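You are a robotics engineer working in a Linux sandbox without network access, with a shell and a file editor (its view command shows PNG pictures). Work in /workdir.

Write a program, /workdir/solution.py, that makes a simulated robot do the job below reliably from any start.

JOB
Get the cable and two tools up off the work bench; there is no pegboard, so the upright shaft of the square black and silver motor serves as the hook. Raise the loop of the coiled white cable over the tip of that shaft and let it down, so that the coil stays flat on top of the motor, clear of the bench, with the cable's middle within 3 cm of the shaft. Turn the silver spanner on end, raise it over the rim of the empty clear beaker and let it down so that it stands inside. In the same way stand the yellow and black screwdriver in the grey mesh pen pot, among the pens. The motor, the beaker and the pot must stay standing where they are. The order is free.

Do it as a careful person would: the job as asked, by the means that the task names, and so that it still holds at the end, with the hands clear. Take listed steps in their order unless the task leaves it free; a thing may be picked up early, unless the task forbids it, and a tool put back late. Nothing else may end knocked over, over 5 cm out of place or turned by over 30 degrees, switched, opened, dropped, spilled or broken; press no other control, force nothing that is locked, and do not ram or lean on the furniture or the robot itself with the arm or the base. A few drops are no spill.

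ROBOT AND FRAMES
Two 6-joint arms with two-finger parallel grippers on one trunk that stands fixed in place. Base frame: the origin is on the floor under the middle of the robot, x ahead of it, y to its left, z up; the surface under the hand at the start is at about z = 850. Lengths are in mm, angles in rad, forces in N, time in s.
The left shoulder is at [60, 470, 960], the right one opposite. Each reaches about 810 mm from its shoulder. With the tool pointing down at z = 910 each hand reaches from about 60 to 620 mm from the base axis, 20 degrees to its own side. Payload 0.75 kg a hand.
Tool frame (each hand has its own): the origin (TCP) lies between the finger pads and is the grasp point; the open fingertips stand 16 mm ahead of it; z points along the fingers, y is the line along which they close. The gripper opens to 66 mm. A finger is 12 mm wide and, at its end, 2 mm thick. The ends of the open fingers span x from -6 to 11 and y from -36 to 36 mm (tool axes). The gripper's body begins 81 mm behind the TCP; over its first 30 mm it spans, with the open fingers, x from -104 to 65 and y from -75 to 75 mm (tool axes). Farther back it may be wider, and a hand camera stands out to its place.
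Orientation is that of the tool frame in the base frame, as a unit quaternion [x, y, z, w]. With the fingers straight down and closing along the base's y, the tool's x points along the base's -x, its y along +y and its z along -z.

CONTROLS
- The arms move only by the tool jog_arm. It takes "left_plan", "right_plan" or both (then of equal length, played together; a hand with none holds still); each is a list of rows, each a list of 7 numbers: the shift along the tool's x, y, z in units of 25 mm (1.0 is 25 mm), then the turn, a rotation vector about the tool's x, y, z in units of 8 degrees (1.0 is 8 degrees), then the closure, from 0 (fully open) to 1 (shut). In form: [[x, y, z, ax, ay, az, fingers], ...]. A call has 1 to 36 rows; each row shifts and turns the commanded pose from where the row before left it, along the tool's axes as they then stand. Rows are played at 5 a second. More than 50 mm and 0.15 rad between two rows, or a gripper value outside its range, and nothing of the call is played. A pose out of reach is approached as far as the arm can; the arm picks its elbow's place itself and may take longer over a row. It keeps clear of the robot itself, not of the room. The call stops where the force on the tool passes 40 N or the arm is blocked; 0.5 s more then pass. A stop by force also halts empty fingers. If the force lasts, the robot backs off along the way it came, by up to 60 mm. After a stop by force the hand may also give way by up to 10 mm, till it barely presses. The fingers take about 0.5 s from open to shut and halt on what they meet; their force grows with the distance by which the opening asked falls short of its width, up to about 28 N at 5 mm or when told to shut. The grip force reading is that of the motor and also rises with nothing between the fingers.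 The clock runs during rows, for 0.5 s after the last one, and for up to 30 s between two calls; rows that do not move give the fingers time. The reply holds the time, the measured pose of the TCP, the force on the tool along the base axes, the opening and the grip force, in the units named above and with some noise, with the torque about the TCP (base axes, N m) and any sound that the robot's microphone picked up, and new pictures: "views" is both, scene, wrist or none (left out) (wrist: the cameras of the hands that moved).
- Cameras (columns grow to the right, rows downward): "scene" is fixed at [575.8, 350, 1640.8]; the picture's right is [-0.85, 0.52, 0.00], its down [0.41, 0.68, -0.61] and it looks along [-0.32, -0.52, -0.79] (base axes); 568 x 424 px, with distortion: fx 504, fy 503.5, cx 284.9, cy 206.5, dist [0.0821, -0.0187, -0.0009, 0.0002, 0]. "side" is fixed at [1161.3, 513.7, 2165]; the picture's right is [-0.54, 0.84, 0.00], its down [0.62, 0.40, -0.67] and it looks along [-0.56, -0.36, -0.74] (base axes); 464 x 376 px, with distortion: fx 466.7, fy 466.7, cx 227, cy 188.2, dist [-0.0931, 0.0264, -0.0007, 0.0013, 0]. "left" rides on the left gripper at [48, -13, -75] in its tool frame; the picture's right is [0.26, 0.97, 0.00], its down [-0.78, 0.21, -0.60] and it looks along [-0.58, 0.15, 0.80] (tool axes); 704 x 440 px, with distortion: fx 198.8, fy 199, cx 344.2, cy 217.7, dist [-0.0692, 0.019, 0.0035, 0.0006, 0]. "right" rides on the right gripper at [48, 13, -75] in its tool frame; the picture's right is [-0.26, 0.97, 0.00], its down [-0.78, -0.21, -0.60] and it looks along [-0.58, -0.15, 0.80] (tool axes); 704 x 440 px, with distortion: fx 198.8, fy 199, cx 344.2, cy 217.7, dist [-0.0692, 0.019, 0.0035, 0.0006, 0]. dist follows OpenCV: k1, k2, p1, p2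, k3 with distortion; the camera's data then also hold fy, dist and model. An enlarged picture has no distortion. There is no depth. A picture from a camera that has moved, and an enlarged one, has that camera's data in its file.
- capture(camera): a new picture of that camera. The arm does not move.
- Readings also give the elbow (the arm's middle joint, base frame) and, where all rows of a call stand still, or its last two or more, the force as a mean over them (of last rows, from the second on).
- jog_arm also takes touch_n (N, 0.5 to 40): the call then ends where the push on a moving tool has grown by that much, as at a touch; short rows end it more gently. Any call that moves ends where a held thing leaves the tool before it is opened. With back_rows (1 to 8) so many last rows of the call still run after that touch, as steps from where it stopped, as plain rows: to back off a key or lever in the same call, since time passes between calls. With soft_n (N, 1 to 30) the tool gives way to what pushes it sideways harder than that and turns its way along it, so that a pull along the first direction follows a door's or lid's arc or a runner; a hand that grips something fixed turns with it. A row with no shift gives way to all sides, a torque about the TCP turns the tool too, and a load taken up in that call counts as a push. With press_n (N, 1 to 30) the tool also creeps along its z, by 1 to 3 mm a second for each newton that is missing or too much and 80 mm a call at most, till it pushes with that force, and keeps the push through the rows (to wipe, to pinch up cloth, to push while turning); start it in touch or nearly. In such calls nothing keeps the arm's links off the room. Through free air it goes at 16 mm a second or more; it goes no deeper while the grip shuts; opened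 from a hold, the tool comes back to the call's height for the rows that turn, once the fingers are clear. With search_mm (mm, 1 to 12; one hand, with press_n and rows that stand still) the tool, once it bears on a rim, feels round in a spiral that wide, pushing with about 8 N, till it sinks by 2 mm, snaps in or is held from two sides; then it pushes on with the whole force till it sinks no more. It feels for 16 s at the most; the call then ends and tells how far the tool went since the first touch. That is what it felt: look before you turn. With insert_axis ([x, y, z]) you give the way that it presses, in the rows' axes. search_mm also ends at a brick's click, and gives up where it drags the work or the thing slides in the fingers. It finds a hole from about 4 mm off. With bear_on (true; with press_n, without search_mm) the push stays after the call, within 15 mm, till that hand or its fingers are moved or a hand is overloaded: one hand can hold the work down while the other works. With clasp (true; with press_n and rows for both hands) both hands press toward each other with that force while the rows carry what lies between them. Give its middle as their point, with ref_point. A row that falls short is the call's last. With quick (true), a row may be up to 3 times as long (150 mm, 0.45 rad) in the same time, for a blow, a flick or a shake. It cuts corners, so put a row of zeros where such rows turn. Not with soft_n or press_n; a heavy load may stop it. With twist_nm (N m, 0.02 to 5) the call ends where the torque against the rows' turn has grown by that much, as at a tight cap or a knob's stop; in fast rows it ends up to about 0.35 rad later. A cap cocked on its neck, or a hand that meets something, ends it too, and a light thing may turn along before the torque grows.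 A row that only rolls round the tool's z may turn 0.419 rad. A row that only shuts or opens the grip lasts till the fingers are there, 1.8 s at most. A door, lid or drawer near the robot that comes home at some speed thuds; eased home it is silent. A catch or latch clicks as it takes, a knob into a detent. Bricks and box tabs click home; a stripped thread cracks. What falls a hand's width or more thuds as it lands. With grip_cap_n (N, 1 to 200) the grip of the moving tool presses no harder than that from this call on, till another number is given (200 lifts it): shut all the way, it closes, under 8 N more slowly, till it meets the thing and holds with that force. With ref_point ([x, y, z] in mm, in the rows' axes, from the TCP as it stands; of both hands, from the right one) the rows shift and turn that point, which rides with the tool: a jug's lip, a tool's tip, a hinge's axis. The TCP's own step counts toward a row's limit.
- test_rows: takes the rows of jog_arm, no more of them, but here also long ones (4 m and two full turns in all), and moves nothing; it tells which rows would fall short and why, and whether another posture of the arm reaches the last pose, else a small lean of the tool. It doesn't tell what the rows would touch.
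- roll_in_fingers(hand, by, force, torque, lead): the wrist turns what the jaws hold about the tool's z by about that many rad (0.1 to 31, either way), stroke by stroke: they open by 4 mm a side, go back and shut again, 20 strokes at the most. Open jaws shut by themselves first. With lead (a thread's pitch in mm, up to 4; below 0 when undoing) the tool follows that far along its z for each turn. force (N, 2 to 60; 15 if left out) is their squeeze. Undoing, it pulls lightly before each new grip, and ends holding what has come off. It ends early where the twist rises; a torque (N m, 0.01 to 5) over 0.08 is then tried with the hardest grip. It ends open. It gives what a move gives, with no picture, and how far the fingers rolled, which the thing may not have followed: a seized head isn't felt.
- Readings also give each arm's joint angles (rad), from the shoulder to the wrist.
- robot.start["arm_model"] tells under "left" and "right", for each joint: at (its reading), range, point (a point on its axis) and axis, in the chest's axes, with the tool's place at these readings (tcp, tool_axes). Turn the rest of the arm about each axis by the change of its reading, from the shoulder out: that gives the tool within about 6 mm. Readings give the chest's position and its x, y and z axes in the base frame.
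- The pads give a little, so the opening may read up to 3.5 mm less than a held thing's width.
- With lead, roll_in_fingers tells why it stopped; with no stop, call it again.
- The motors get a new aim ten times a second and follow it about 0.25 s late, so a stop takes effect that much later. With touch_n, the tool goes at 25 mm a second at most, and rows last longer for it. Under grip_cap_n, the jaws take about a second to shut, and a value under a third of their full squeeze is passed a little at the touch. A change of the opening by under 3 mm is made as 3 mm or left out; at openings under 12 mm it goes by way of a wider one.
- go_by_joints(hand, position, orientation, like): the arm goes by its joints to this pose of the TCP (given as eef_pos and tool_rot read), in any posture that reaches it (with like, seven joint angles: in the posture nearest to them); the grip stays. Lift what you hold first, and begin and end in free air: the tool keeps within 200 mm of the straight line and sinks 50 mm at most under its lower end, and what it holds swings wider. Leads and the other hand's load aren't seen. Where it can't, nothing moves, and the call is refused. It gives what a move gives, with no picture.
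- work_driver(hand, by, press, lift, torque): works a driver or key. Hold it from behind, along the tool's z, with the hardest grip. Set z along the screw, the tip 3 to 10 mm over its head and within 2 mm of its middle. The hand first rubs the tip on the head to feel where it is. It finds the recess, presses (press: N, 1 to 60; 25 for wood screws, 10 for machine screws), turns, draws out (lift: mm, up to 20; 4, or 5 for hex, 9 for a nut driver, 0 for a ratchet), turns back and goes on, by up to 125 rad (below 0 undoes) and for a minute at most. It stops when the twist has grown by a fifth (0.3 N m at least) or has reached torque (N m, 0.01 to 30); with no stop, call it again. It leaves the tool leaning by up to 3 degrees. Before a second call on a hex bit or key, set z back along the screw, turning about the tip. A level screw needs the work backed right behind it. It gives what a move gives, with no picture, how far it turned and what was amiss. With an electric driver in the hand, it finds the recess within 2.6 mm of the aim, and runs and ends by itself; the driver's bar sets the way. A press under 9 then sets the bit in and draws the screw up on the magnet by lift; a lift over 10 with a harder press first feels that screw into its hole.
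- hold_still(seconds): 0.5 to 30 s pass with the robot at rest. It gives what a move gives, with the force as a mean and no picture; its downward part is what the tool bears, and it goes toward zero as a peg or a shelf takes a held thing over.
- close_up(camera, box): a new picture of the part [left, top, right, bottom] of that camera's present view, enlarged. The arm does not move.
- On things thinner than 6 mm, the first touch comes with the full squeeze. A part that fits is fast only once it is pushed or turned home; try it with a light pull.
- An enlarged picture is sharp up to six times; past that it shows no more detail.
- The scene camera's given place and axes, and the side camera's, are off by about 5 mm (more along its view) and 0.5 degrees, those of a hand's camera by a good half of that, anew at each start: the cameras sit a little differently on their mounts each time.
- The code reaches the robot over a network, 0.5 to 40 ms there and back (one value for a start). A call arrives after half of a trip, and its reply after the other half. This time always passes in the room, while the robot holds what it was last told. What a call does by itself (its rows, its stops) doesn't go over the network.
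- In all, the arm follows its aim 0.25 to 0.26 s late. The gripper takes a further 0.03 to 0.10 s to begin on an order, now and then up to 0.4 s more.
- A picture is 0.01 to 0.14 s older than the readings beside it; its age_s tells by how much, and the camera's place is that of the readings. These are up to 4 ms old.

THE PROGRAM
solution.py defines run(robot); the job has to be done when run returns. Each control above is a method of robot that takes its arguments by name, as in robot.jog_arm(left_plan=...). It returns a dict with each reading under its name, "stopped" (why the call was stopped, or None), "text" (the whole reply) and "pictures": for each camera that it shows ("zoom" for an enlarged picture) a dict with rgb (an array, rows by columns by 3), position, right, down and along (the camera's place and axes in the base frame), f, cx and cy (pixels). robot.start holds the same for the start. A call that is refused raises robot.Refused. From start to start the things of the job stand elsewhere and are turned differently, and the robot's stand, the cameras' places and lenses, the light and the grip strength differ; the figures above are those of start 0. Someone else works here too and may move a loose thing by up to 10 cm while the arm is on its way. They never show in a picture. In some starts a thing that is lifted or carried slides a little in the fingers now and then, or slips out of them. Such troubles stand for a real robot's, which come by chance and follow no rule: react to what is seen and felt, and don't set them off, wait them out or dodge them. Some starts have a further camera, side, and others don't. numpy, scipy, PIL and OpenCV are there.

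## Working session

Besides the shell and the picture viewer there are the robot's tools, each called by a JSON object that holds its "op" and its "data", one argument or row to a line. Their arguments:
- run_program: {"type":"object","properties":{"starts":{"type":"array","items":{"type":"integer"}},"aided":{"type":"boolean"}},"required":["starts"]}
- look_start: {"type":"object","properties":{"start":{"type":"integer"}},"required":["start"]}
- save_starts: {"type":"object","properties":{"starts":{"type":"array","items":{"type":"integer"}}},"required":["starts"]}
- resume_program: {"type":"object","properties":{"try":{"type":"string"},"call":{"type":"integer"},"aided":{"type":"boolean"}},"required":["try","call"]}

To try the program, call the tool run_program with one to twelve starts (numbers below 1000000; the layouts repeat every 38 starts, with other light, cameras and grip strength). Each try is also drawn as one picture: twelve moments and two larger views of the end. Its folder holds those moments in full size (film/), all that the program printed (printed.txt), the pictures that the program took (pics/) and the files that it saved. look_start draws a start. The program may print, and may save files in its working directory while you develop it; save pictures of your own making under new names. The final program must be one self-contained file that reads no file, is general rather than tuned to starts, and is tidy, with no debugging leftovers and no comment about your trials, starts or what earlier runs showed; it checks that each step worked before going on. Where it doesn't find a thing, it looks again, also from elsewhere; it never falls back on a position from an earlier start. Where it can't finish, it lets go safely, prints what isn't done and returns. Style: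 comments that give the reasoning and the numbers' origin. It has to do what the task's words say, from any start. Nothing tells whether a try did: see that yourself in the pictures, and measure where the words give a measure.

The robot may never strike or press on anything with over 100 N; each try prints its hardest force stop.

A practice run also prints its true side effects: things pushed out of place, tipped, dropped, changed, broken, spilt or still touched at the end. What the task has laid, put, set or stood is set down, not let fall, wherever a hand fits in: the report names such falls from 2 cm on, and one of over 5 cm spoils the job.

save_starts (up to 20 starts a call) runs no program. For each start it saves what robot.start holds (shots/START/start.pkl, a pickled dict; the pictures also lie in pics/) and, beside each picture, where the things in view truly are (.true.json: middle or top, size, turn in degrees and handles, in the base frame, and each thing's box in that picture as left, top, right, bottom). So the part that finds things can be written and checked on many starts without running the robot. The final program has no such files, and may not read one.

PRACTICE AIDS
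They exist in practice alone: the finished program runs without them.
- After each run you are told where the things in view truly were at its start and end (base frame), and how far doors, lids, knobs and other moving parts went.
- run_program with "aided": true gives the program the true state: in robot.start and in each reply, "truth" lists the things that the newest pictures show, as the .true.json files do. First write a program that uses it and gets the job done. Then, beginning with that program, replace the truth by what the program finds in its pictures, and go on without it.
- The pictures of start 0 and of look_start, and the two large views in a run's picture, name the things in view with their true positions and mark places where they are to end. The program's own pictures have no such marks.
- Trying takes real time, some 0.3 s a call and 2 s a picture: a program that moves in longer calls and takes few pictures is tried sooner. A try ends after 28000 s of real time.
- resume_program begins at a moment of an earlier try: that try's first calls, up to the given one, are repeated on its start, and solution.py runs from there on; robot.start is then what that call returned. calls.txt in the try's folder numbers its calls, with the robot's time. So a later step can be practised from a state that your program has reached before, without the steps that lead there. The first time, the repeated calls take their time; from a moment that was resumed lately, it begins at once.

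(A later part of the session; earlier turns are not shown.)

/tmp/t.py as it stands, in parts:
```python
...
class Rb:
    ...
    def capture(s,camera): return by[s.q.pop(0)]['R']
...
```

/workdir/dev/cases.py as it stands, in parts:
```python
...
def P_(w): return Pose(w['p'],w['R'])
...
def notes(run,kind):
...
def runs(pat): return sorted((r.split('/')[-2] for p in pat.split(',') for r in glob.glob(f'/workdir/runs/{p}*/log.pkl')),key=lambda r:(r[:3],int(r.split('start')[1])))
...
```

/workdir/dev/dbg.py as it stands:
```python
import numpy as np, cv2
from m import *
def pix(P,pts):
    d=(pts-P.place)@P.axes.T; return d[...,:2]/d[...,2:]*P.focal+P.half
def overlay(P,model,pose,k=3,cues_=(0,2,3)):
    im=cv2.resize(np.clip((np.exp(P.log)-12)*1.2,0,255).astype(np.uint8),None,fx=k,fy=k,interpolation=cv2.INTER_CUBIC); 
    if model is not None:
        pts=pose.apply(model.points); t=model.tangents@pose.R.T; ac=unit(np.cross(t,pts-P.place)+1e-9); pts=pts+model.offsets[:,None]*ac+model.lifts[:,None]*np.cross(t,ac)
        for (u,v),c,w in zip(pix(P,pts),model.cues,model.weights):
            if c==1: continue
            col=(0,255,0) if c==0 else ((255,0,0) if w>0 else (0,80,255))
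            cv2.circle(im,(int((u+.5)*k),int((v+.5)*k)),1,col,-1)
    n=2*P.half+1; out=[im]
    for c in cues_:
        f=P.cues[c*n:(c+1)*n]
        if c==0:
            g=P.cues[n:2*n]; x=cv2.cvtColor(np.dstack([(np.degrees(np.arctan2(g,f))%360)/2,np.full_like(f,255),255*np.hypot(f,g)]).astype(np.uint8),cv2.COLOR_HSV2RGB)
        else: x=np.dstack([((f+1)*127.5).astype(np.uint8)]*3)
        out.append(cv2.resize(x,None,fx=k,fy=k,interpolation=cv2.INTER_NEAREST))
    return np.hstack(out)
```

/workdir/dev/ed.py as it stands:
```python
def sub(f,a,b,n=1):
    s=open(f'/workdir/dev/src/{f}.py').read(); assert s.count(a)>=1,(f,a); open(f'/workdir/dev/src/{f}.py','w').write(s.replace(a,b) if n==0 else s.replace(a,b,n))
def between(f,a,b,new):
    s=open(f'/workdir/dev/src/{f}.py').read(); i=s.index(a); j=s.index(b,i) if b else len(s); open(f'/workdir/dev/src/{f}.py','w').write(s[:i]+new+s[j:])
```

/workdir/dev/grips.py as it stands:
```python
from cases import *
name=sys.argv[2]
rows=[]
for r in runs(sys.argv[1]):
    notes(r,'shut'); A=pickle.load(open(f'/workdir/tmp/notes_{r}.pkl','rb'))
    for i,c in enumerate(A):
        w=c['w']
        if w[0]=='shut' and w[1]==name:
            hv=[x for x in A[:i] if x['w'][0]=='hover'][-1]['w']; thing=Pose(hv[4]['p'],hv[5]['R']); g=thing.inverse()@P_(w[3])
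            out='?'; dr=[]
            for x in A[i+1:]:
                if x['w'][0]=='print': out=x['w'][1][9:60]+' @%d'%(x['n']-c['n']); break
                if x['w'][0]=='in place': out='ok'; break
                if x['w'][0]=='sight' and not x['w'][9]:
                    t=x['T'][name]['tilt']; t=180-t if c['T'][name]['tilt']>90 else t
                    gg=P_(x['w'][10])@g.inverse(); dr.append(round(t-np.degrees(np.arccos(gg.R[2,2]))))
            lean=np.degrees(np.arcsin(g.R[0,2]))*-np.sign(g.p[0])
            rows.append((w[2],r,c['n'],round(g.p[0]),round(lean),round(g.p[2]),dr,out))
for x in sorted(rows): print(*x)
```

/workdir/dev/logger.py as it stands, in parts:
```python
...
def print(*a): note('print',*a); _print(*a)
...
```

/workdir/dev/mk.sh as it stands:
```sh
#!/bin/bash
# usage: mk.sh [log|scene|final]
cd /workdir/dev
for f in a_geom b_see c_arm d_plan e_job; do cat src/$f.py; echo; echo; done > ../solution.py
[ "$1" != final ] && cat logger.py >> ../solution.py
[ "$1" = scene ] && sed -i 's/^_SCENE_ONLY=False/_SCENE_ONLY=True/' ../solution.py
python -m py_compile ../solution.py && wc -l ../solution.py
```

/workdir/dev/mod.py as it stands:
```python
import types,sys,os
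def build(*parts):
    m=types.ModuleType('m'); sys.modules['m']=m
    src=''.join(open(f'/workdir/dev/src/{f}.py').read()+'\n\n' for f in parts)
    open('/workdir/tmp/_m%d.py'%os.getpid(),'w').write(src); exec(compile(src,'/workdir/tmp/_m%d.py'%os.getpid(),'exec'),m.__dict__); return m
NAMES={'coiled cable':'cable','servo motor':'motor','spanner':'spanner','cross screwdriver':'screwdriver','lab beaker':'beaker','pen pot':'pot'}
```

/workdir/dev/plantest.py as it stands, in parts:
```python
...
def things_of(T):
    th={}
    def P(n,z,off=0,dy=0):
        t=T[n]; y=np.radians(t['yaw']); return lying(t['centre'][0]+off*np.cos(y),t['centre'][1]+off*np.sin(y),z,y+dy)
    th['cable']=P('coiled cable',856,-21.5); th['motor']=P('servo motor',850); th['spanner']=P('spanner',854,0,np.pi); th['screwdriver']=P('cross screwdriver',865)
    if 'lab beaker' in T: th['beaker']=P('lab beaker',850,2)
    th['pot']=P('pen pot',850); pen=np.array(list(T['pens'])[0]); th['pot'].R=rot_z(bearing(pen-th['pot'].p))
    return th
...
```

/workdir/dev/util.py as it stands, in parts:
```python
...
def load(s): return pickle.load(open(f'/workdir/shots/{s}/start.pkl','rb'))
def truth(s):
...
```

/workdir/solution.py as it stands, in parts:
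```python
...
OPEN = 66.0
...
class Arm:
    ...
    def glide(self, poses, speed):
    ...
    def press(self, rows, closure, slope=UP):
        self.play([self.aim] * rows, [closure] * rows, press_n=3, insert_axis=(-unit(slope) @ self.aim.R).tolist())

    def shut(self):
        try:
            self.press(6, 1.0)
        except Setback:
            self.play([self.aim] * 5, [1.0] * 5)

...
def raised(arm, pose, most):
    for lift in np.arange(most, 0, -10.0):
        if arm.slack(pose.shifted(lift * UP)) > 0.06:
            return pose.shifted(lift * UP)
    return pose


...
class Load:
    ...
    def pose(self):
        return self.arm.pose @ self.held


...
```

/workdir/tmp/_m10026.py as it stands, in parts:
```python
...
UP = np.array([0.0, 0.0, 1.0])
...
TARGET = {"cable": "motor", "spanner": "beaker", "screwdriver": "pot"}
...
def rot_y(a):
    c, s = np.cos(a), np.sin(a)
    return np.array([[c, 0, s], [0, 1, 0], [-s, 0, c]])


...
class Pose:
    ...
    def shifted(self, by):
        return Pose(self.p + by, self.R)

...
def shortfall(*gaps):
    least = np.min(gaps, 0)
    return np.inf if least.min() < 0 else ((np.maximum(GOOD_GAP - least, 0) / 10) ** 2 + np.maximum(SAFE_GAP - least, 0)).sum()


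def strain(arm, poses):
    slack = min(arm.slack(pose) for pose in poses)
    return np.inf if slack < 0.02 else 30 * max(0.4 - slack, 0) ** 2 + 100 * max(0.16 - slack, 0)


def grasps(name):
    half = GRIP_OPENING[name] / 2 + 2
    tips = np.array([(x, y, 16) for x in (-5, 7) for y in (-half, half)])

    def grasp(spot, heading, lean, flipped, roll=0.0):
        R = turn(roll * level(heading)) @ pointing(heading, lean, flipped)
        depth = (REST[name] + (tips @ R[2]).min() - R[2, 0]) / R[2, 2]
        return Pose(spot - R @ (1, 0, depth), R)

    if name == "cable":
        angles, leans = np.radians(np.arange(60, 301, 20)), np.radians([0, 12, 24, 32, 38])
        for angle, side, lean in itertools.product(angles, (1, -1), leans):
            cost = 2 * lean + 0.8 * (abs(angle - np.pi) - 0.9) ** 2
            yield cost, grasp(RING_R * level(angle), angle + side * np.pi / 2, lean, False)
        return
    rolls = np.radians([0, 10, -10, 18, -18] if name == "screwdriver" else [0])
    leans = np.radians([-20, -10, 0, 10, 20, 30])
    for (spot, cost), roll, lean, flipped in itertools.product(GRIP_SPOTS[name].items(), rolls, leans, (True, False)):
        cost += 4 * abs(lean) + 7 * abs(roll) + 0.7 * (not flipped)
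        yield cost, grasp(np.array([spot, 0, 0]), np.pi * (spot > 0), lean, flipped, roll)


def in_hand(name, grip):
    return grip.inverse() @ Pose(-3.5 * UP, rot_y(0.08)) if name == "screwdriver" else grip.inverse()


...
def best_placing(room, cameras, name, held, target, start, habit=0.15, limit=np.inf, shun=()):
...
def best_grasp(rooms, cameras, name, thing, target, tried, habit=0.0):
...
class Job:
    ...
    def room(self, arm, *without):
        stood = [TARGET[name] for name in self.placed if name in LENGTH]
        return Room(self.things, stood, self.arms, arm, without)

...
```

```bash
cd /workdir/dev; cat plantest.py pt.py
```

```text
import os; os.environ['OPENBLAS_NUM_THREADS']='1'
import time,sys,types,multiprocessing as mp
from util import *
from mod import *
build('a_geom','b_see','c_arm','d_plan','e_job'); from m import *
def lying(x,y,z,yaw): return Pose(np.array([x,y,z],float),rot_z(yaw))
def things_of(T):
    th={}
    def P(n,z,off=0,dy=0):
        t=T[n]; y=np.radians(t['yaw']); return lying(t['centre'][0]+off*np.cos(y),t['centre'][1]+off*np.sin(y),z,y+dy)
    th['cable']=P('coiled cable',856,-21.5); th['motor']=P('servo motor',850); th['spanner']=P('spanner',854,0,np.pi); th['screwdriver']=P('cross screwdriver',865)
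    if 'lab beaker' in T: th['beaker']=P('lab beaker',850,2)
    th['pot']=P('pen pot',850); pen=np.array(list(T['pens'])[0]); th['pot'].R=rot_z(bearing(pen-th['pot'].p))
    return th
Room.gap=lambda s,*a:s.gaps(*a).min()
View.share=lambda self,points:(cv2.remap(self.clear,self.project(points).astype(np.float32)[None],None,cv2.INTER_NEAREST)>0).mean()
ORD=[{'c':'cable','p':'spanner','s':'screwdriver'}[c] for c in sys.argv[3]]
def one(a):
    s,ncam=a
    S=load(s); J=Job(types.SimpleNamespace(start=S)); J.things=th=things_of(truth(s)); J.cameras=J.cameras[:ncam]
    eyes=[c.whole.place for c in J.cameras]; out=[]
    for a in J.arms:
        try: J.room(a).way(a.parked,OPEN)
        except Setback as e: out.append('PARK '+a.side)
        a.pose=a.aim=a.parked
    vis=[]
    for c in J.cameras:
        V=View(S['pictures'][c.name],[x for a in J.arms for x in a.solids()])
        vis+=['%s/%s %.1f'%(n,c.name,V.share(p.apply(MODELS[n].outline))) for n,p in th.items() if V.share(p.apply(MODELS[n].outline))<.9]
    for n in ORD:
        if TARGET[n] not in th: continue
        t0=time.time(); st='grasp'
        try:
            arm,grip=best_grasp([J.room(a,n) for a in J.arms],eyes,n,th[n],th[TARGET[n]],[]); t1=time.time()-t0
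            tool=th[n]@grip; held=in_hand(n,grip); room=J.room(arm,n); st='lookout'
            lk=lookout(arm,tool.R,th[n].p); st='way0'; J.room(arm).way(lk,GRIP_OPENING[n]); arm.pose=lk
            st='way1'; J.room(arm).way(raised(arm,tool.shifted(50*UP),70),GRIP_OPENING[n])
            arm.pose=top=raised(arm,tool,130); st='placing'
            pl=best_placing(room,eyes,n,held,th[TARGET[n]],arm.pose); st='way2'
            load_=load_balls(n,held); w=room.way(pl.above,20,load_,np.concatenate([load_balls(n,pivoted(n,held,d)) for d in ((0,.45,.9) if n in LENGTH else (0,))])); g=min(room.gap(p,20,load_) for p in w)
            tg=th[TARGET[n]]; sh=[]
            for pose in (pl.above,pl.down):
                arm.pose=pose; q=[]
                for c in J.cameras:
                    V=View(S['pictures'][c.name],[x for a in J.arms for x in a.solids()])
                    q.append((V.share((pose@held).apply(MODELS[n].outline)),V.share(tg.apply(MODELS[TARGET[n]].outline))))
                sh.append('%d,%d'%tuple(9.9*np.array(max(q,key=min))))
            out.append('%s %s c%4.1f g%2d/%2d/%2d s%.2f'%(n[:2],arm.side[0],pl.cost,room.gap(tool,GRIP_OPENING[n]),g,room.gap(pl.down,LET_GO[n]),min(arm.slack(p) for p in (tool,pl.above,pl.down))))
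            arm.pose=arm.parked; pg=lambda T_,o:min(rod_distance(np.concatenate(room.limbs(T_,o)[:2]),(a_,b_,5)).min() for a_,b_,_ in rods('pot',th['pot'])[1:])
            out[-1]+=' pen%d/%d'%(min(pg(tool.shifted(z*UP),GRIP_OPENING[n]) for z in (0,35,70,105)),min(pg(p_,LET_GO[n]) for p_ in (pl.down,pl.above,pl.away,pl.eased)))
            def near(poses,o,skip):
                return min((round(min(rod_distance(np.concatenate(room.limbs(T_,o)[:2]),r_).min() for r_ in rods(k,th[k])[:2 if k!='pot' else 1])),k[:2]) for k in th if k not in skip for T_ in poses)
            out[-1]+=' known%d%s/%d%s'%(*near([tool.shifted(z*UP) for z in (0,35,70)],GRIP_OPENING[n],[n]),*near([pl.down,pl.away,pl.eased],LET_GO[n],[n,'motor'] if n=='cable' else [n]))
            th[n]=pl.down@held; J.placed.add(n); arm.pose=raised(arm,pl.away,90); st='park'; J.room(arm).way(arm.parked,LET_GO[n])
        except Setback as e: out.append('%s FAIL %s %s'%(n,st,e))
        for a in J.arms: a.pose=a.parked
    return '%2d '%s+' | '.join(out)+' '+' '.join(vis)
if __name__=='__main__':
    with mp.Pool(2) as p:
        for r in p.imap(one,[(s,int(sys.argv[1])) for s in eval(sys.argv[2])]): print(r,flush=True)
import re,sys,numpy as np
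for f in sys.argv[1:]:
    t=open(f).read(); print(f,[l[:3]+x for l in t.split('\n') for x in re.findall(r'\w+ FAIL \w+|PARK \w+',l)])
    for n in [n for n in('ca','sp','sc') if n+' l c' in t or n+' r c' in t]:
        A=np.array([[float(v) for v in m] for m in re.findall(n+r' \w c *([\d.]+) g *(-?\d+)/ *(-?\d+)/ *(-?\d+) s([\d.]+)',t)])
        print('  ',n,'cost mean %.1f max %.1f'%(A[:,0].mean(),A[:,0].max()),'pick gap',np.sort(A[:,1])[:8],'way',np.sort(A[:,2])[:3],'down',np.sort(A[:,3])[:8],'slack',np.sort(A[:,4])[:4])
        B=np.array([[float(v) for v in m] for m in re.findall(n+r' \w c[^|]*? pen(-?\d+)/(-?\d+)',t)]); print('      pens: pick',np.sort(B[:,0])[:10],'place',np.sort(B[:,1])[:10])
        B=re.findall(n+r' \w c[^|]*? known(-?\d+)(\w\w)/(-?\d+)(\w\w)',t); print('      known: pick',*['%d%s'%x for x in sorted((int(b[0]),b[1]) for b in B)[:10]],'place',*['%d%s'%x for x in sorted((int(b[2]),b[3]) for b in B)[:10]])
```

```bash
cd /workdir/dev; cat > roll.py <<'EOF'
import sys; sys.argv=[sys.argv[0],'2','0','s']
from plantest import *
import m
G=m.grasps
def one2(s):
    S=load(s); J=Job(types.SimpleNamespace(start=S)); J.things=th=things_of(truth(s))
    for a in J.arms: a.pose=a.aim=a.parked
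    eyes=J.eyes; n='screwdriver'
    for k in('cable','spanner'):
        if TARGET[k] in th: th[k]=Pose(th[TARGET[k]].p+77*UP,th[k].R if k=='cable' else rot_y(1.57)); J.placed.add(k)
    out=[]
    for roll in (0,10,18):
        m.grasps=lambda name:((c,g) for c,g in G(name) if abs(abs(np.degrees(np.arcsin(g.R[2,1])))-roll)<1)
        try:
            arm,grip=m.best_grasp([J.room(a,n) for a in J.arms],eyes,n,th[n],th['pot'],[])
            tool=th[n]@grip; room=J.room(arm,n)
            c0=[c for c,g in G(n) if np.allclose(g.R,grip.R) and np.allclose(g.p,grip.p)][0]
            gaps=np.min([room.gaps(tool.shifted(l*UP),62) for l in(0,35,70,105)],0)
            st=strain(arm,[tool,tool.shifted(60*UP)])
            pl=best_placing(room,eyes,n,in_hand(n,grip),th['pot'],tool)
            out.append('%s x%3d g%2d/%2d st%.1f pl%4.1f =%4.1f'%(arm.side[0],grip.p[0],*gaps,st,pl.cost,c0+st+pl.cost+shortfall(gaps)))
        except Setback: out.append('%-34s'%'none')
    return '%2d '%s+' | '.join(out)
with mp.Pool(2) as p:
    for r in p.imap(one2,range(38)): print(r,flush=True)
EOF
time python roll.py
```

```text
 0 l x-44 g23/44 st1.7 pl10.5 =16.7 | l x-68 g18/58 st0.0 pl 4.8 = 8.8 | l x-66 g24/64 st0.0 pl 4.0 = 7.9
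 1 l x-71 g50/17 st0.3 pl 2.5 = 4.6 | l x-70 g50/26 st0.0 pl 1.3 = 4.0 | l x-71 g50/36 st0.0 pl 1.1 = 4.7
 2 l x-71 g50/17 st0.0 pl 2.6 = 4.3 | l x-72 g50/ 8 st0.0 pl 1.1 = 7.8 | l x-73 g50/ 8 st0.0 pl 0.7 = 8.5
 3 l x-71 g50/11 st0.1 pl 3.0 = 6.4 | l x-69 g50/20 st0.2 pl 3.6 = 6.6 | l x-68 g50/22 st0.6 pl 3.4 = 7.6
 4 l x-71 g50/16 st0.0 pl 2.9 = 4.6 | l x-72 g50/ 8 st0.0 pl 1.1 = 7.9 | l x-73 g50/ 8 st0.0 pl 0.8 = 8.5
 5 l x-71 g45/17 st0.0 pl 2.6 = 4.4 | l x-71 g50/21 st0.4 pl 2.1 = 4.5 | l x-71 g50/22 st1.0 pl 1.8 = 5.6
 6 l x-57 g17/17 st0.5 pl 4.8 = 9.7 | l x-67 g28/ 8 st0.0 pl 3.8 =11.2 | l x-69 g23/ 8 st0.0 pl 2.4 =10.6
 7 l x-71 g36/17 st0.0 pl 2.9 = 4.6 | l x-71 g49/24 st0.0 pl 2.5 = 4.0 | l x-71 g50/22 st0.1 pl 2.2 = 5.1
 8 l x-71 g33/ 8 st0.0 pl 1.2 = 7.4 | l x-71 g19/21 st0.0 pl 2.7 = 5.9 | l x-71 g30/22 st0.0 pl 2.6 = 5.3
 9 l x-71 g50/17 st0.6 pl 3.5 = 5.8 | l x-69 g50/29 st0.0 pl 3.2 = 5.1 | l x-69 g50/36 st0.0 pl 3.2 = 6.1
10 l x-71 g50/12 st0.0 pl 2.8 = 5.9 | l x-72 g50/ 8 st0.0 pl 1.2 = 7.9 | l x-73 g50/ 8 st0.0 pl 0.7 = 8.4
11 l x-71 g50/12 st0.0 pl 2.8 = 6.1 | l x-72 g50/ 8 st0.0 pl 1.3 = 8.1 | l x-73 g50/ 8 st0.0 pl 0.9 = 8.7
12 l x-71 g50/17 st0.7 pl 2.8 = 5.2 | l x-72 g50/29 st0.0 pl 1.4 = 3.3 | l x-73 g50/40 st0.0 pl 1.2 = 4.1
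13 l x-71 g50/28 st0.8 pl 1.1 = 3.4 | l x-72 g50/38 st0.0 pl 1.6 = 3.5 | l x-73 g50/49 st0.0 pl 1.3 = 4.2
14 l x-71 g42/85 st0.0 pl 1.7 = 2.4 | l x-72 g34/83 st0.0 pl 1.2 = 3.2 | l x-73 g30/74 st0.0 pl 1.0 = 3.9
15 l x-71 g50/17 st0.0 pl 3.0 = 4.7 | l x-72 g50/ 8 st0.0 pl 1.7 = 8.4 | l x-73 g50/ 8 st0.0 pl 1.3 = 9.1
16 l x-71 g33/21 st0.0 pl 2.0 = 3.5 | l x-72 g46/37 st0.0 pl 1.4 = 3.3 | l x-73 g50/49 st0.0 pl 1.3 = 4.2
17 l x-71 g50/11 st0.0 pl 2.3 = 5.6 | l x-72 g50/ 8 st0.0 pl 1.1 = 7.9 | l x-73 g50/ 8 st0.0 pl 0.8 = 8.5
18 l x-58 g16/12 st0.0 pl 7.8 =14.1 | l x-55 g14/21 st0.0 pl 5.6 =11.9 | l x-68 g26/ 8 st0.0 pl 3.7 =11.5
19 l x-71 g50/17 st0.4 pl 2.9 = 4.9 | l x-72 g50/29 st0.0 pl 1.5 = 3.4 | l x-73 g50/40 st0.0 pl 1.1 = 4.0
20 l x-71 g50/53 st0.0 pl 2.2 = 2.9 | l x-72 g50/47 st0.0 pl 1.7 = 3.6 | l x-73 g50/67 st0.0 pl 1.6 = 4.5
21 l x-45 g15/17 st0.0 pl 6.3 =12.8 | l x-45 g14/24 st0.0 pl 6.7 =13.4 | l x-68 g 8/34 st0.0 pl 3.8 =11.4
22 l x-71 g50/12 st0.0 pl 2.6 = 5.5 | l x-72 g50/ 8 st0.0 pl 1.2 = 8.0 | l x-73 g50/ 8 st0.0 pl 1.0 = 8.8
23 l x-71 g50/12 st0.0 pl 3.0 = 6.1 | l x-72 g50/ 8 st0.0 pl 1.2 = 8.0 | l x-73 g50/ 8 st0.0 pl 1.2 = 9.0
24 l x-71 g50/11 st0.0 pl 3.1 = 6.5 | l x-69 g50/17 st0.0 pl 3.2 = 6.7 | l x-68 g50/17 st0.0 pl 3.1 = 7.6
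25 l x-71 g50/12 st0.0 pl 4.9 = 8.1 | l x-71 g50/18 st0.0 pl 4.5 = 7.0 | l x-71 g50/18 st0.5 pl 4.2 = 8.2
26 l x-71 g25/ 8 st0.0 pl 1.2 = 7.6 | l x-71 g30/24 st0.0 pl 2.2 = 3.8 | l x-71 g49/22 st0.0 pl 1.8 = 4.6
27 l x-71 g13/ 8 st0.0 pl 1.4 =11.1 | l x-75 g25/ 8 st0.0 pl 0.9 = 9.3 | l x-71 g20/22 st0.0 pl 2.5 = 6.2
28 l x-71 g50/22 st0.0 pl 1.3 = 3.3 | l x-72 g50/35 st0.0 pl 1.4 = 3.4 | l x-73 g50/47 st0.0 pl 1.1 = 4.0
29 l x-71 g50/21 st0.5 pl 1.6 = 3.6 | l x-72 g50/36 st0.0 pl 1.3 = 3.3 | l x-73 g50/49 st0.0 pl 1.1 = 4.0
30 l x-71 g50/31 st0.0 pl 1.6 = 3.0 | l x-72 g50/38 st0.0 pl 1.4 = 3.4 | l x-73 g50/49 st0.0 pl 1.3 = 4.2
31 l x-58 g11/ 8 st0.0 pl 6.6 =16.9 | l x-71 g16/ 8 st0.0 pl 3.4 =11.1 | l x-71 g29/ 8 st0.0 pl 3.7 =10.7
32 l x-71 g50/17 st0.0 pl 2.5 = 4.2 | l x-71 g50/10 st0.0 pl 2.3 = 7.2 | l x-68 g45/17 st0.0 pl 4.2 = 8.6
33 l x-71 g27/40 st0.0 pl 1.1 = 3.3 | l x-72 g34/83 st0.0 pl 1.4 = 3.3 | l x-73 g49/74 st0.0 pl 1.2 = 4.1
34 l x-71 g50/17 st0.0 pl 2.8 = 4.4 | l x-71 g50/23 st1.5 pl 2.2 = 5.4 | l x-69 g50/24 st0.0 pl 3.4 = 6.6
35 l x-71 g23/63 st0.0 pl 1.0 = 2.8 | l x-72 g39/48 st0.0 pl 1.4 = 3.3 | l x-73 g50/43 st0.1 pl 1.1 = 4.1
36 l x-58 g17/ 8 st0.3 pl 6.6 =15.2 | l x-56 g20/16 st0.3 pl 5.5 =11.5 | l x-66 g24/26 st0.0 pl 4.6 = 8.6
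37 l x-69 g30/ 8 st0.9 pl 1.5 = 8.7 | l x-67 g48/21 st0.0 pl 4.0 = 7.3 | l x-66 g44/25 st0.0 pl 3.5 = 7.3
real	0m45.468s
user	1m28.178s
sys	0m0.126s
```

```bash
cd /workdir/dev; ./mk.sh final; cat >> ../solution.py <<'EOF'
def run(robot):
    arm=Arm(robot,'left'); z=arm.pose.p[2]
    arm.press(10,1-37/OPEN); print('snug',arm.pose.p[2]-z,arm.opening)
    arm.shut(); print('shut',arm.pose.p[2]-z,arm.opening)
    try: arm.glide([raised(arm,arm.pose,130)],18)
    except Setback as e: print(e)
    print(arm.opening,[(t['centre'],t['tilt']) for t in robot.capture(camera='scene')['truth'] if t['name']=='cross screwdriver'])
EOF
sed -n '103,106p' ../runs/021_start26/calls.txt; sed -n '101,104p' ../runs/019_start1/calls.txt
```

```text
1315 ../solution.py
103 186.6 s jog_arm
104 186.6 s capture
105 189.1 s jog_arm
106 192.1 s jog_arm
101 167.0 s jog_arm
102 167.0 s capture
103 170.1 s jog_arm
104 172.7 s jog_arm
```

{"op": "resume_program", "data": {
  "try": "021_start26",
  "call": 104,
  "aided": true
}}

```text
start 26: the program ran to its end; ended at 194 s after 4 calls; force stops 1, the hardest at 40 N; side effects: none; picture: runs/023_start26/film.png
truly, at the start (base frame, mm): coiled cable middle [290.0, -78.0, 857.0], turned -90.0 degrees; servo motor middle [516.0, -38.0, 897.0], turned 85.0 degrees; spanner middle [316.0, -291.0, 854.0], turned -88.0 degrees; beaker top [407.0, -219.0, 854.0], turned -162.0 degrees; cross screwdriver middle [309.0, 114.0, 865.0], turned -108.0 degrees; pen pot top [435.0, 103.0, 854.0], turned -95.0 degrees; ballpoint pen middle [410.0, 91.0, 924.0], turned -94.0 degrees; lab beaker middle [409.0, -218.0, 897.0], turned -162.0 degrees; ballpoint pen middle [437.0, 131.0, 924.0], turned -95.0 degrees; ballpoint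 pen middle [458.0, 87.0, 924.0], turned -95.0 degrees; pen pot middle [435.0, 103.0, 899.0], turned -95.0 degrees; turntable switch middle [522.0, -280.0, 905.0], turned to -25.0 degrees (shut -25.0, open 25.0); speed dial middle [528.0, -430.0, 910.0], turned to -50.0 degrees (shut -50.0, open 50.0); wooden ball middle [552.0, 92.0, 879.0], turned -90.0 degrees; blue ball middle [552.0, 168.0, 882.0], turned -90.0 degrees; reset button middle [630.0, -165.0, 899.0], slid to -0.0 (shut 0.0, open 4.0)
truly, at the end (base frame, mm): coiled cable middle [513.0, -35.0, 927.0], turned -165.0 degrees; servo motor middle [515.0, -38.0, 897.0], turned 85.0 degrees; spanner middle [419.0, -234.0, 930.0], turned -54.0 degrees; beaker top [407.0, -219.0, 854.0], turned -162.0 degrees; cross screwdriver middle [318.0, 134.0, 891.0], turned -102.0 degrees; pen pot top [435.0, 103.0, 854.0], turned -95.0 degrees; ballpoint pen middle [437.0, 131.0, 924.0], turned -95.0 degrees; ballpoint pen middle [410.0, 91.0, 924.0], turned -94.0 degrees; pen pot middle [435.0, 103.0, 899.0], turned -95.0 degrees; ballpoint pen middle [458.0, 87.0, 924.0], turned -95.0 degrees; blue ball middle [552.0, 168.0, 882.0], turned -90.0 degrees; red ball middle [552.0, 244.0, 884.0], turned -90.0 degrees; wooden ball middle [552.0, 92.0, 879.0], turned -90.0 degrees; bench scale tare button middle [514.0, 345.0, 869.0], slid to -0.0 (shut 0.0, open 2.0); ball tray middle [590.0, 168.0, 863.0], turned -90.0 degrees; steel ball middle [628.0, 168.0, 874.0], turned -90.0 degrees
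truly, parts that move: turntable switch turns from -25 (shut) to 25 (open) degrees: -25 at the start, -25 to -25 on the way, -25 at the end; speed dial turns from -50 (shut) to 50 (open) degrees: -50 at the start, -50 to -50 on the way, -50 at the end; reset button slides from 0 (shut) to 4 (open) mm: -0 at the start, -0 to -0 on the way, -0 at the end; roll timer switch turns from -25 (shut) to 25 (open) degrees: -25 at the start, -25 to -25 on the way, -25 at the end; bench scale tare button slides from 0 (shut) to 2 (open) mm: -0 at the start, -0 to -0 on the way, -0 at the end; touch meter switch turns from -25 (shut) to 25 (open) degrees: 25 at the start, 25 to 25 on the way, 25 at the end; turntable platter turns from 0 (shut) to 360 (open) degrees: 0 at the start, 0 to 0 on the way, 0 at the end
snug -2.2000000000000455 37.1
shut -2.5 31.9
34.6 [([318.0, 133.0, 897.0], 25)]
```

{"op": "resume_program", "data": {
  "try": "017_start19",
  "call": 29,
  "aided": true
}}

```text
start 19: the program ran to its end; ended at 66 s after 4 calls; force stops 0; side effects: screwdriver is still touched; picture: runs/024_start19/film.png
truly, at the start (base frame, mm): coiled cable middle [326.0, 82.0, 857.0], turned -90.0 degrees; servo motor middle [419.0, -61.0, 897.0], turned -139.0 degrees; spanner middle [264.0, -194.0, 854.0], turned -66.0 degrees; beaker top [413.0, -322.0, 854.0], turned -123.0 degrees; cross screwdriver middle [310.0, 224.0, 865.0], turned -27.0 degrees; pen pot top [449.0, 69.0, 854.0], turned 164.0 degrees; ballpoint pen middle [429.0, 50.0, 924.0], turned 164.0 degrees; ballpoint pen middle [442.0, 96.0, 924.0], turned 165.0 degrees; lab beaker middle [414.0, -321.0, 897.0], turned -123.0 degrees; turntable switch middle [522.0,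 -230.0, 905.0], turned to -25.0 degrees (shut -25.0, open 25.0); ballpoint pen middle [476.0, 61.0, 924.0], turned 164.0 degrees; pen pot middle [449.0, 69.0, 899.0], turned 164.0 degrees; speed dial middle [528.0, -380.0, 910.0], turned to -50.0 degrees (shut -50.0, open 50.0); reset button middle [630.0, -115.0, 899.0], slid to -0.0 (shut 0.0, open 4.0); wooden ball middle [552.0, 135.0, 879.0], turned -90.0 degrees; roll timer switch middle [623.0, -45.0, 900.0], turned to -25.0 degrees (shut -25.0, open 25.0)
truly, at the end (base frame, mm): coiled cable middle [326.0, 82.0, 857.0], turned -90.0 degrees; servo motor middle [419.0, -61.0, 897.0], turned -139.0 degrees; spanner middle [264.0, -194.0, 854.0], turned -66.0 degrees; cross screwdriver middle [296.0, 244.0, 931.0], turned -16.0 degrees; pen pot top [449.0, 69.0, 854.0], turned 164.0 degrees; ballpoint pen middle [442.0, 96.0, 924.0], turned 165.0 degrees; ballpoint pen middle [429.0, 50.0, 924.0], turned 164.0 degrees; pen pot middle [449.0, 69.0, 899.0], turned 164.0 degrees; ballpoint pen middle [476.0, 61.0, 924.0], turned 164.0 degrees; bench scale tare button middle [514.0, 395.0, 869.0], slid to -0.0 (shut 0.0, open 2.0); red ball middle [552.0, 287.0, 884.0], turned -90.0 degrees; blue ball middle [552.0, 211.0, 882.0], turned -90.0 degrees; lab beaker middle [414.0, -321.0, 897.0], turned -123.0 degrees; wooden ball middle [552.0, 135.0, 879.0], turned -90.0 degrees; hex key middle [360.0, -464.0, 853.0], turned -90.0 degrees; ball tray middle [590.0, 211.0, 863.0], turned -90.0 degrees
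truly, parts that move: turntable switch turns from -25 (shut) to 25 (open) degrees: -25 at the start, -25 to -25 on the way, -25 at the end; speed dial turns from -50 (shut) to 50 (open) degrees: -50 at the start, -50 to -50 on the way, -50 at the end; reset button slides from 0 (shut) to 4 (open) mm: -0 at the start, -0 to -0 on the way, -0 at the end; roll timer switch turns from -25 (shut) to 25 (open) degrees: -25 at the start, -25 to -25 on the way, -25 at the end; grey bench drawer slides from 0 (shut) to 330 (open) mm: 0 at the start, 0 to 0 on the way, 0 at the end; bench scale tare button slides from 0 (shut) to 2 (open) mm: -0 at the start, -0 to -0 on the way, -0 at the end
snug -1.7999999999999545 36.5
shut -2.2000000000000455 31.8
33.1 [([296.0, 244.0, 931.0], 46)]
```

```bash
cd /workdir/dev; cat > gw.py <<'EOF'
from cases import *
for r in runs(sys.argv[1]):
    cs=[c for c in notes(r,'shut') if c['w'][1]=='screwdriver']
    if not cs: continue
    L={e['n']:e for e in pickle.load(open(f'/workdir/runs/{r}/log.pkl','rb')) if 'R' in e}
    for c in cs:
        R=P_(c['w'][3]).R; n=c['n']; s='left' if 'left_plan' in L[n]['kw'] else 'right'
        W=[L[k]['R'][s+'_gripper_width'] for k in range(n,n+5) if k in L]
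        print('%5.1f'%abs(np.degrees(np.arcsin(R[2,1]))),r,n,'F%.0f'%L[n]['R'][s+'_gripper_force'],'tilt',c['T']['screwdriver']['tilt'],W)
EOF
python gw.py 014,015,016,017,018,019,020,021 | sort -n
```

```text
  0.2 014_start11 119 F33 tilt 5 [30.0, 30.0, 30.0, 30.0, 30.0]
  0.4 014_start37 116 F33 tilt 1 [30.2, 30.2, 30.2, 30.2, 30.2]
  0.5 014_start15 97 F33 tilt 1 [30.4, 30.0, 30.0, 30.0, 30.0]
  0.6 014_start6 144 F31 tilt 8 [30.8, 30.8, 30.2, 29.7, 29.7]
  0.8 015_start17 93 F33 tilt 2 [30.2, 29.9, 29.9, 29.9, 29.9]
  1.3 014_start4 103 F33 tilt 1 [30.4, 31.2, 30.2, 29.9, 29.9]
  1.3 015_start16 106 F33 tilt 2 [31.3, 31.3, 31.3, 31.3, 31.3]
  9.8 014_start31 113 F33 tilt 1 [32.6, 32.6, 32.6, 32.6, 32.6]
 10.1 014_start13 107 F27 tilt 1 [32.0, 32.0, 31.2, 30.8, 30.8]
 10.2 014_start25 101 F32 tilt 10 [32.7, 32.7, 31.2, 31.2, 31.2]
 11.6 014_start7 120 F22 tilt 1 [31.9, 31.9, 31.9, 31.9, 31.9]
 18.2 014_start0 95 F28 tilt 3 [31.4, 0.0, 0.0, 0.0, 0.0]
 18.3 014_start0 119 F28 tilt 2 [31.4, 31.4, 31.4, 31.4, 31.4]Traceback (most recent call last):
  File "/workdir/dev/gw.py", line 8, in <module>
    W=[L[k]['R'][s+'_gripper_width'] for k in range(n,n+5) if k in L]
       ~~~~~~~~~^^^^^^^^^^^^^^^^^^^^
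KeyError: 'left_gripper_width'
```

```bash
cd /workdir/dev; sed -i "s/for k in range(n,n+5) if k in L\]/for k in range(n,n+5) if k in L and s+'_gripper_width' in L[k]['R']]/" gw.py; python gw.py 015,016,017,018,019,020,021 | sort -n | awk '$1>5 || NR%3==0'
```

```text
  0.1 017_start33 22 F24 tilt 0 [31.0, 31.0, 31.0, 31.0, 31.0]
  0.1 021_start30 103 F29 tilt 6 [31.6, 31.1, 31.1, 31.1, 31.1]
  0.2 015_start30 111 F29 tilt 17 [31.6, 31.6, 30.9, 30.9, 30.9]
  0.2 019_start9 129 F33 tilt 0 [31.9, 31.9, 31.6, 31.6, 31.6]
  0.4 016_start23 17 F23 tilt 1 [30.8, 30.8, 30.8, 30.8]
  0.4 021_start11 116 F33 tilt 6 [30.0, 30.0, 30.0, 30.0, 30.0]
  0.5 016_start20 23 F33 tilt 3 [30.4, 30.4, 30.4, 30.4]
  0.6 017_start30 37 F28 tilt 7 [31.6, 31.6, 31.1, 31.1, 31.1]
  0.8 015_start17 93 F33 tilt 2 [30.2, 29.9, 29.9, 29.9, 29.9]
  1.1 020_start5 132 F23 tilt 0 [30.8, 30.8, 30.4, 30.4]
  1.8 016_start4 24 F33 tilt 0 [29.9, 29.9, 29.6, 29.6, 29.6]
  8.6 017_start19 30 F33 tilt 1 [32.9, 0.0, 0.0, 0.0]
  9.7 015_start28 93 F27 tilt 2 [33.4, 33.4, 33.4, 33.4, 33.4]
  9.7 016_start33 40 F24 tilt 68 [30.1, 29.1, 29.1, 29.1, 29.1]
  9.8 016_start19 20 F33 tilt 1 [33.1, 33.0, 33.0, 33.0, 33.0]
  9.9 018_start19 19 F33 tilt 1 [33.1, 33.1, 33.1, 33.1]
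  9.9 020_start18 93 F32 tilt 6 [32.5, 32.5, 32.5, 32.5, 32.5]
  9.9 021_start26 105 F31 tilt 0 [32.8, 0.0, 0.0, 0.0, 0.0]
 10.0 016_start25 20 F33 tilt 1 [34.2, 34.2, 33.1, 33.1, 33.1]
 10.0 016_start29 22 F33 tilt 1 [32.5, 32.5, 32.5, 32.5, 32.5]
 10.0 016_start33 20 F24 tilt 2 [31.6, 31.0, 0.0, 0.0, 0.0]
 10.0 017_start25 25 F33 tilt 2 [33.8, 33.8, 33.1, 33.1, 33.1]
 10.0 019_start1 158 F30 tilt 5 [31.5, 31.5, 31.4, 31.4]
 10.0 021_start7 105 F22 tilt 1 [32.5, 32.5, 32.5, 32.5, 32.5]
 10.1 015_start19 94 F34 tilt 3 [33.2, 33.2, 32.8, 32.8]
 10.1 016_start30 19 F29 tilt 9 [33.6, 33.6, 33.0, 31.8, 31.8]
 10.1 019_start1 103 F30 tilt 9 [31.2, 0.0, 0.0, 0.0, 0.0]
 10.1 020_start12 88 F30 tilt 0 [32.6, 32.5, 32.5, 32.5, 32.5]
 10.1 020_start26 122 F30 tilt 0 [32.6, 32.4, 32.0, 32.0, 32.0]
 10.1 021_start13 158 F27 tilt 1 [32.8, 32.8, 32.0, 32.0, 32.0]
 10.2 015_start29 93 F33 tilt 1 [33.2, 33.2, 33.2, 33.2, 33.2]
 10.4 017_start13 23 F27 tilt 0 [32.4, 32.4, 31.2, 31.2]
 12.1 016_start35 38 F32 tilt 3 [31.5, 31.2, 31.2, 31.2, 31.2]
 12.2 015_start35 90 F33 tilt 2 [31.7, 31.7, 31.7, 31.7, 31.7]
 17.8 020_start36 147 F33 tilt 2 [32.2, 32.2, 31.4, 31.1, 31.1]
 18.3 019_start27 107 F31 tilt 0 [33.0, 33.0, 33.0, 33.0, 33.0]
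 18.3 021_start26 159 F31 tilt 155 [31.7, 31.7, 31.1, 31.1]
 18.4 021_start26 132 F31 tilt 156 [31.9, 0.0, 0.0, 0.0, 0.0]
 18.7 019_start21 126 F33 tilt 2 [31.9, 31.6, 31.6, 31.6, 31.6]
```

```bash
cd /workdir/dev; python - <<'EOF'
from ed import *
sub('d_plan','cost += 4 * abs(lean) + 7 * abs(roll) + 0.7 * (not flipped)','cost += 4 * abs(lean) + 3 * bool(roll) + 4 * abs(roll) + 0.7 * (not flipped)')
EOF
python lg.py 021_start6 0 200 q | cut -c1-200 | grep -v 'in place' | sed -n '1,30p'; python grips.py 019,020,021 spanner | cut -c1-160;  python grips.py 019,020,021 cable | cut -c1-160
```

```text
     # lookout cable True <252 -23 856 az-88 el0> [[0.94 <264 -27 856 az-90 el0>] [0.82 <259 -28 856 az-86 el0>] [0.73 <269 -27 856 az-98 el0>]] P <252 -22 1026 az-97 el0>  TRUE [252 -47 857] -90
     # hover cable 0.92 0.89 <252 -23 856 az-90 el0> <244 -19 856 az-89 el0> P <222 -16 917 az-100 el0> 0.91  TRUE [252 -47 857] -90
     # down cable -2.20 <222 -17 866 az-99 el0> <223 -15 864 az-99 el0>  TRUE [252 -47 857] -90
     # hover cable 0.78 0.72 <252 -23 856 az-89 el0> <249 -21 856 az-88 el0> P <223 -15 866 az-99 el0> 0.78  TRUE [252 -47 857] -90
     # shut cable 11.60 <227 -17 866 az-99 el0>  TRUE [255 -46 857] -89
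     # sight cable 1.12 1.83 2 <427 -109 970 az-90 el0> <429 -107 974 az-91 el-1> <428 -117 850 az43 el0> [P P] False <398 -103 980 az-100 el0>  TRUE [ 425 -132  972] -90
     # lowered cable 2.89 <397 -103 931 az-98 el1> <398 -102 934 az-98 el0>  TRUE [ 423 -133  927] -89
     # sight cable 1.25 1.72 2 <428 -108 926 az-89 el0> <427 -111 926 az-88 el0> <428 -117 850 az43 el0> [P P] True <398 -102 931 az-98 el0>  TRUE [ 423 -133  927] -89
     # lookout spanner True <278 -222 854 az-96 el0> [[0.72 <288 -239 854 az-95 el0>] [0.48 <277 -239 854 az-88 el0>] [0.44 <291 -227 854 az78 el0>]] P <275 -223 1032 az83 el1>  TRUE [ 276 -224  854] 
     # hover spanner 0.52 0.65 <278 -222 854 az-95 el0> <271 -220 854 az-94 el0> P <273 -273 916 az84 el0> 0.52  TRUE [ 276 -224  854] 84
     # down spanner -0.30 <273 -273 866 az85 el0> <274 -272 866 az85 el0>  TRUE [ 276 -224  854] 84
     # hover spanner 0.49 0.58 <278 -222 854 az-94 el0> <276 -217 854 az-95 el0> P <274 -272 866 az85 el0> 0.49  TRUE [ 276 -224  854] 84
     # shut spanner 13.20 <277 -277 866 az85 el0>  TRUE [ 280 -224  854] 86
     # print Setback: the right arm was stopped in row 10 (right hand): the held thing left the tool; the commanded pose is now the measured one. 
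     # lookout spanner True <268 -245 854 az-95 el0> [[0.75 <275 -256 854 az-93 el0>] [0.51 <266 -256 854 az-85 el0>] [0.48 <283 -257 854 az-100 el0>]] P <269 -245 1024 az-94 el0>  TRUE [ 266 -247  85
     # hover spanner 0.59 1.00 <268 -245 854 az-93 el0> <260 -241 854 az-93 el0> P <266 -293 922 az-93 el0> 0.59  TRUE [ 266 -247  854] 86
     # down spanner 0.00 <265 -294 866 az-93 el0> <266 -294 866 az-93 el0>  TRUE [ 266 -247  854] 86
     # hover spanner 0.47 1.00 <268 -245 854 az-93 el0> <266 -244 854 az-91 el0> P <266 -294 866 az-93 el0> 0.49  TRUE [ 266 -247  854] 86
     # shut spanner 13.00 <268 -294 866 az-93 el0>  TRUE [ 266 -247  854] 86
     # hand spanner 0.64 [ 12 -10  -8] 2 [P P] False <418 -277 1125 az-17 el76>  TRUE [ 462 -303 1068] -15
     # sight spanner 1.24 1.50 2 <430 -287 1066 az-17 el76> <465 -300 1067 az161 el62> <404 -274 850 az0 el0> [P P] False <430 -287 1117 az-17 el76>  TRUE [ 462 -303 1068] -15
     # hand spanner 0.52 [-6  6  0] 2 [P P] False <418 -285 1128 az-48 el34>  TRUE [ 405 -280 1066] 131
     # sight spanner 1.21 1.42 2 <407 -277 1066 az-42 el75> <409 -276 1062 az-40 el77> <404 -274 850 az0 el0> [P P] False <412 -279 1128 az-48 el34>  TRUE [ 405 -280 1066] 131
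     # lowered spanner -4.99 <416 -288 1005 az-49 el33> <414 -292 1000 az-51 el33>  TRUE [ 406 -289  938] 118
     # sight spanner 1.16 1.44 2 <413 -285 939 az-53 el75> <409 -283 934 az-57 el76> <404 -274 850 az0 el0> [P P] True <414 -292 1005 az-51 el33>  TRUE [ 406 -289  938] 117
     # lookout screwdriver True <308 220 865 az105 el0> [[0.95 <311 218 865 az108 el0>] [0.82 <312 221 865 az110 el0>] [0.49 <320 202 865 az-63 el0>]] P <308 220 1026 az-73 el0>  TRUE [305 217 865] 11
     # hover screwdriver 0.87 1.00 <308 220 865 az108 el0> <310 214 865 az108 el0> P <327 166 912 az-71 el0> 0.87  TRUE [305 217 865] 110
     # down screwdriver -1.00 <326 166 866 az-71 el0> <325 165 865 az-71 el0>  TRUE [305 217 865] 110
     # hover screwdriver 0.68 1.00 <308 220 865 az108 el0> <306 218 865 az107 el0> P <325 165 866 az-71 el0> 0.68  TRUE [305 217 865] 110
     # shut screwdriver 30.50 <331 167 866 az-71 el0>  TRUE [306 218 865] 112
11.8 020_start36 68 41 0 12 [] the right arm was stopped in row 11 (right hand): t @1
11.8 021_start33 76 56 29 12 [8, 9, 8] ok
11.9 019_start9 59 38 0 12 [-2] ok
11.9 021_start7 61 44 10 13 [1] ok
12.0 019_start2 108 39 0 12 [0, 0] ok
12.0 019_start8 78 38 11 12 [-2] ok
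12.0 020_start18 57 38 0 12 [0] ok
12.0 021_start22 100 34 0 12 [1] ok
12.0 021_start3 62 46 18 13 [-1] ok
12.0 021_start34 72 38 0 12 [-4] ok
12.1 021_start13 111 49 0 12 [7, 7] ok
12.4 021_start11 73 46 0 12 [2] ok
12.9 021_start30 57 53 0 12 [39, 39] ok
13.0 021_start6 84 50 0 12 [43, 43] ok
13.2 021_start6 60 54 0 12 [] the right arm was stopped in row 10 (right hand): t @1
13.6 020_start32 51 -35 0 12 [-1, -1, -1, -2] ok
13.7 020_start36 88 -38 10 13 [] the right arm was stopped in row 6 (right hand): th @1
13.7 020_start36 106 -42 20 13 [5] ok
13.8 020_start22 106 -43 -1 12 [3] ok
14.0 019_start1 58 -38 10 12 [3] ok
14.0 020_start5 83 -34 22 12 [3] ok
14.0 021_start26 62 -35 0 12 [4] ok
14.1 019_start27 65 -32 10 12 [-7] ok
14.2 019_start14 61 -38 10 13 [-1] ok
14.4 020_start30 64 -37 10 12 [-1, -1] ok
14.6 020_start22 84 -44 -2 12 [] the right arm was stopped in row 7 (right hand): th @1
14.7 019_start24 58 -41 0 12 [21, 20] ok
14.8 019_start21 79 -50 31 12 [-1] ok
15.1 020_start10 59 -46 0 12 [-1, -12, -12] ok
15.3 020_start34 53 -41 10 13 [31, 31, 31, 31] ok
15.7 020_start12 52 -45 0 12 [0] ok
15.8 019_start2 84 -38 10 12 [] the right arm was stopped in row 11 (right hand): t @1
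16.8 019_start3 73 -58 31 11 [16, 16] ok
18.2 020_start26 54 -47 0 12 [] the right arm was stopped in row 8 (right hand): th @1
18.5 020_start26 74 -52 0 11 [] the right arm was stopped in row 9 (right hand): th @1
18.5 020_start26 93 -53 0 12 [35, 34] the right arm was stopped in row 16 (right hand): t @9
9.0 019_start21 38 -24 0 10 [1] ok
9.2 020_start34 19 -20 0 10 [7, -3] ok
9.4 021_start30 20 -12 -21 11 [1] ok
9.6 019_start24 22 -6 -1 9 [4] ok
9.6 020_start36 33 -12 -20 11 [-1, -1] ok
9.7 020_start30 17 -11 -20 11 [0, 0, -1, 0, -1] ok
9.8 020_start18 19 -22 -14 11 [0, 0] ok
10.1 019_start2 23 0 -24 11 [1, 0] ok
10.1 021_start13 26 -28 11 11 [-1] the hand cannot bring it there. @5
10.2 019_start1 22 -10 -10 11 [0] ok
10.4 019_start8 42 -16 0 10 [1] ok
10.9 021_start22 25 -13 -33 11 [22] the hand cannot bring it there. @6
11.1 019_start9 24 -4 -24 11 [3] ok
11.1 021_start3 24 8 39 11 [-2] ok
11.3 021_start11 23 -21 -22 12 [6, -5, -3, -1] ok
11.3 021_start13 65 -25 -9 10 [-2, -3] ok
11.5 020_start5 18 -23 -17 11 [] the right arm was stopped in row 11 (right hand): t @1
11.5 020_start5 37 -16 -23 11 [2, -5] ok
11.6 019_start14 21 -19 -24 11 [1, -1] ok
11.6 019_start3 29 11 39 11 [-2] ok
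11.6 021_start6 23 -6 0 10 [1] ok
11.8 020_start10 18 -11 -11 11 [-1, 2, 0, 0] ok
11.8 020_start12 20 -13 0 10 [1] ok
12.0 019_start18 27 -29 -14 9 [1, -2] ok
12.0 020_start32 18 -7 0 10 [3] ok
12.0 021_start34 29 -23 -16 11 [1, -1] ok
12.1 020_start26 21 -10 -26 11 [5] ok
12.2 020_start22 19 -22 -20 11 [3] ok
12.2 021_start26 22 -10 -25 11 [4] ok
12.2 021_start7 21 -24 -13 12 [0] ok
12.3 019_start27 28 -21 -24 11 [0] ok
12.4 021_start33 27 -1 -39 11 [0] ok
12.5 021_start22 62 -24 -21 10 [2] ok
```

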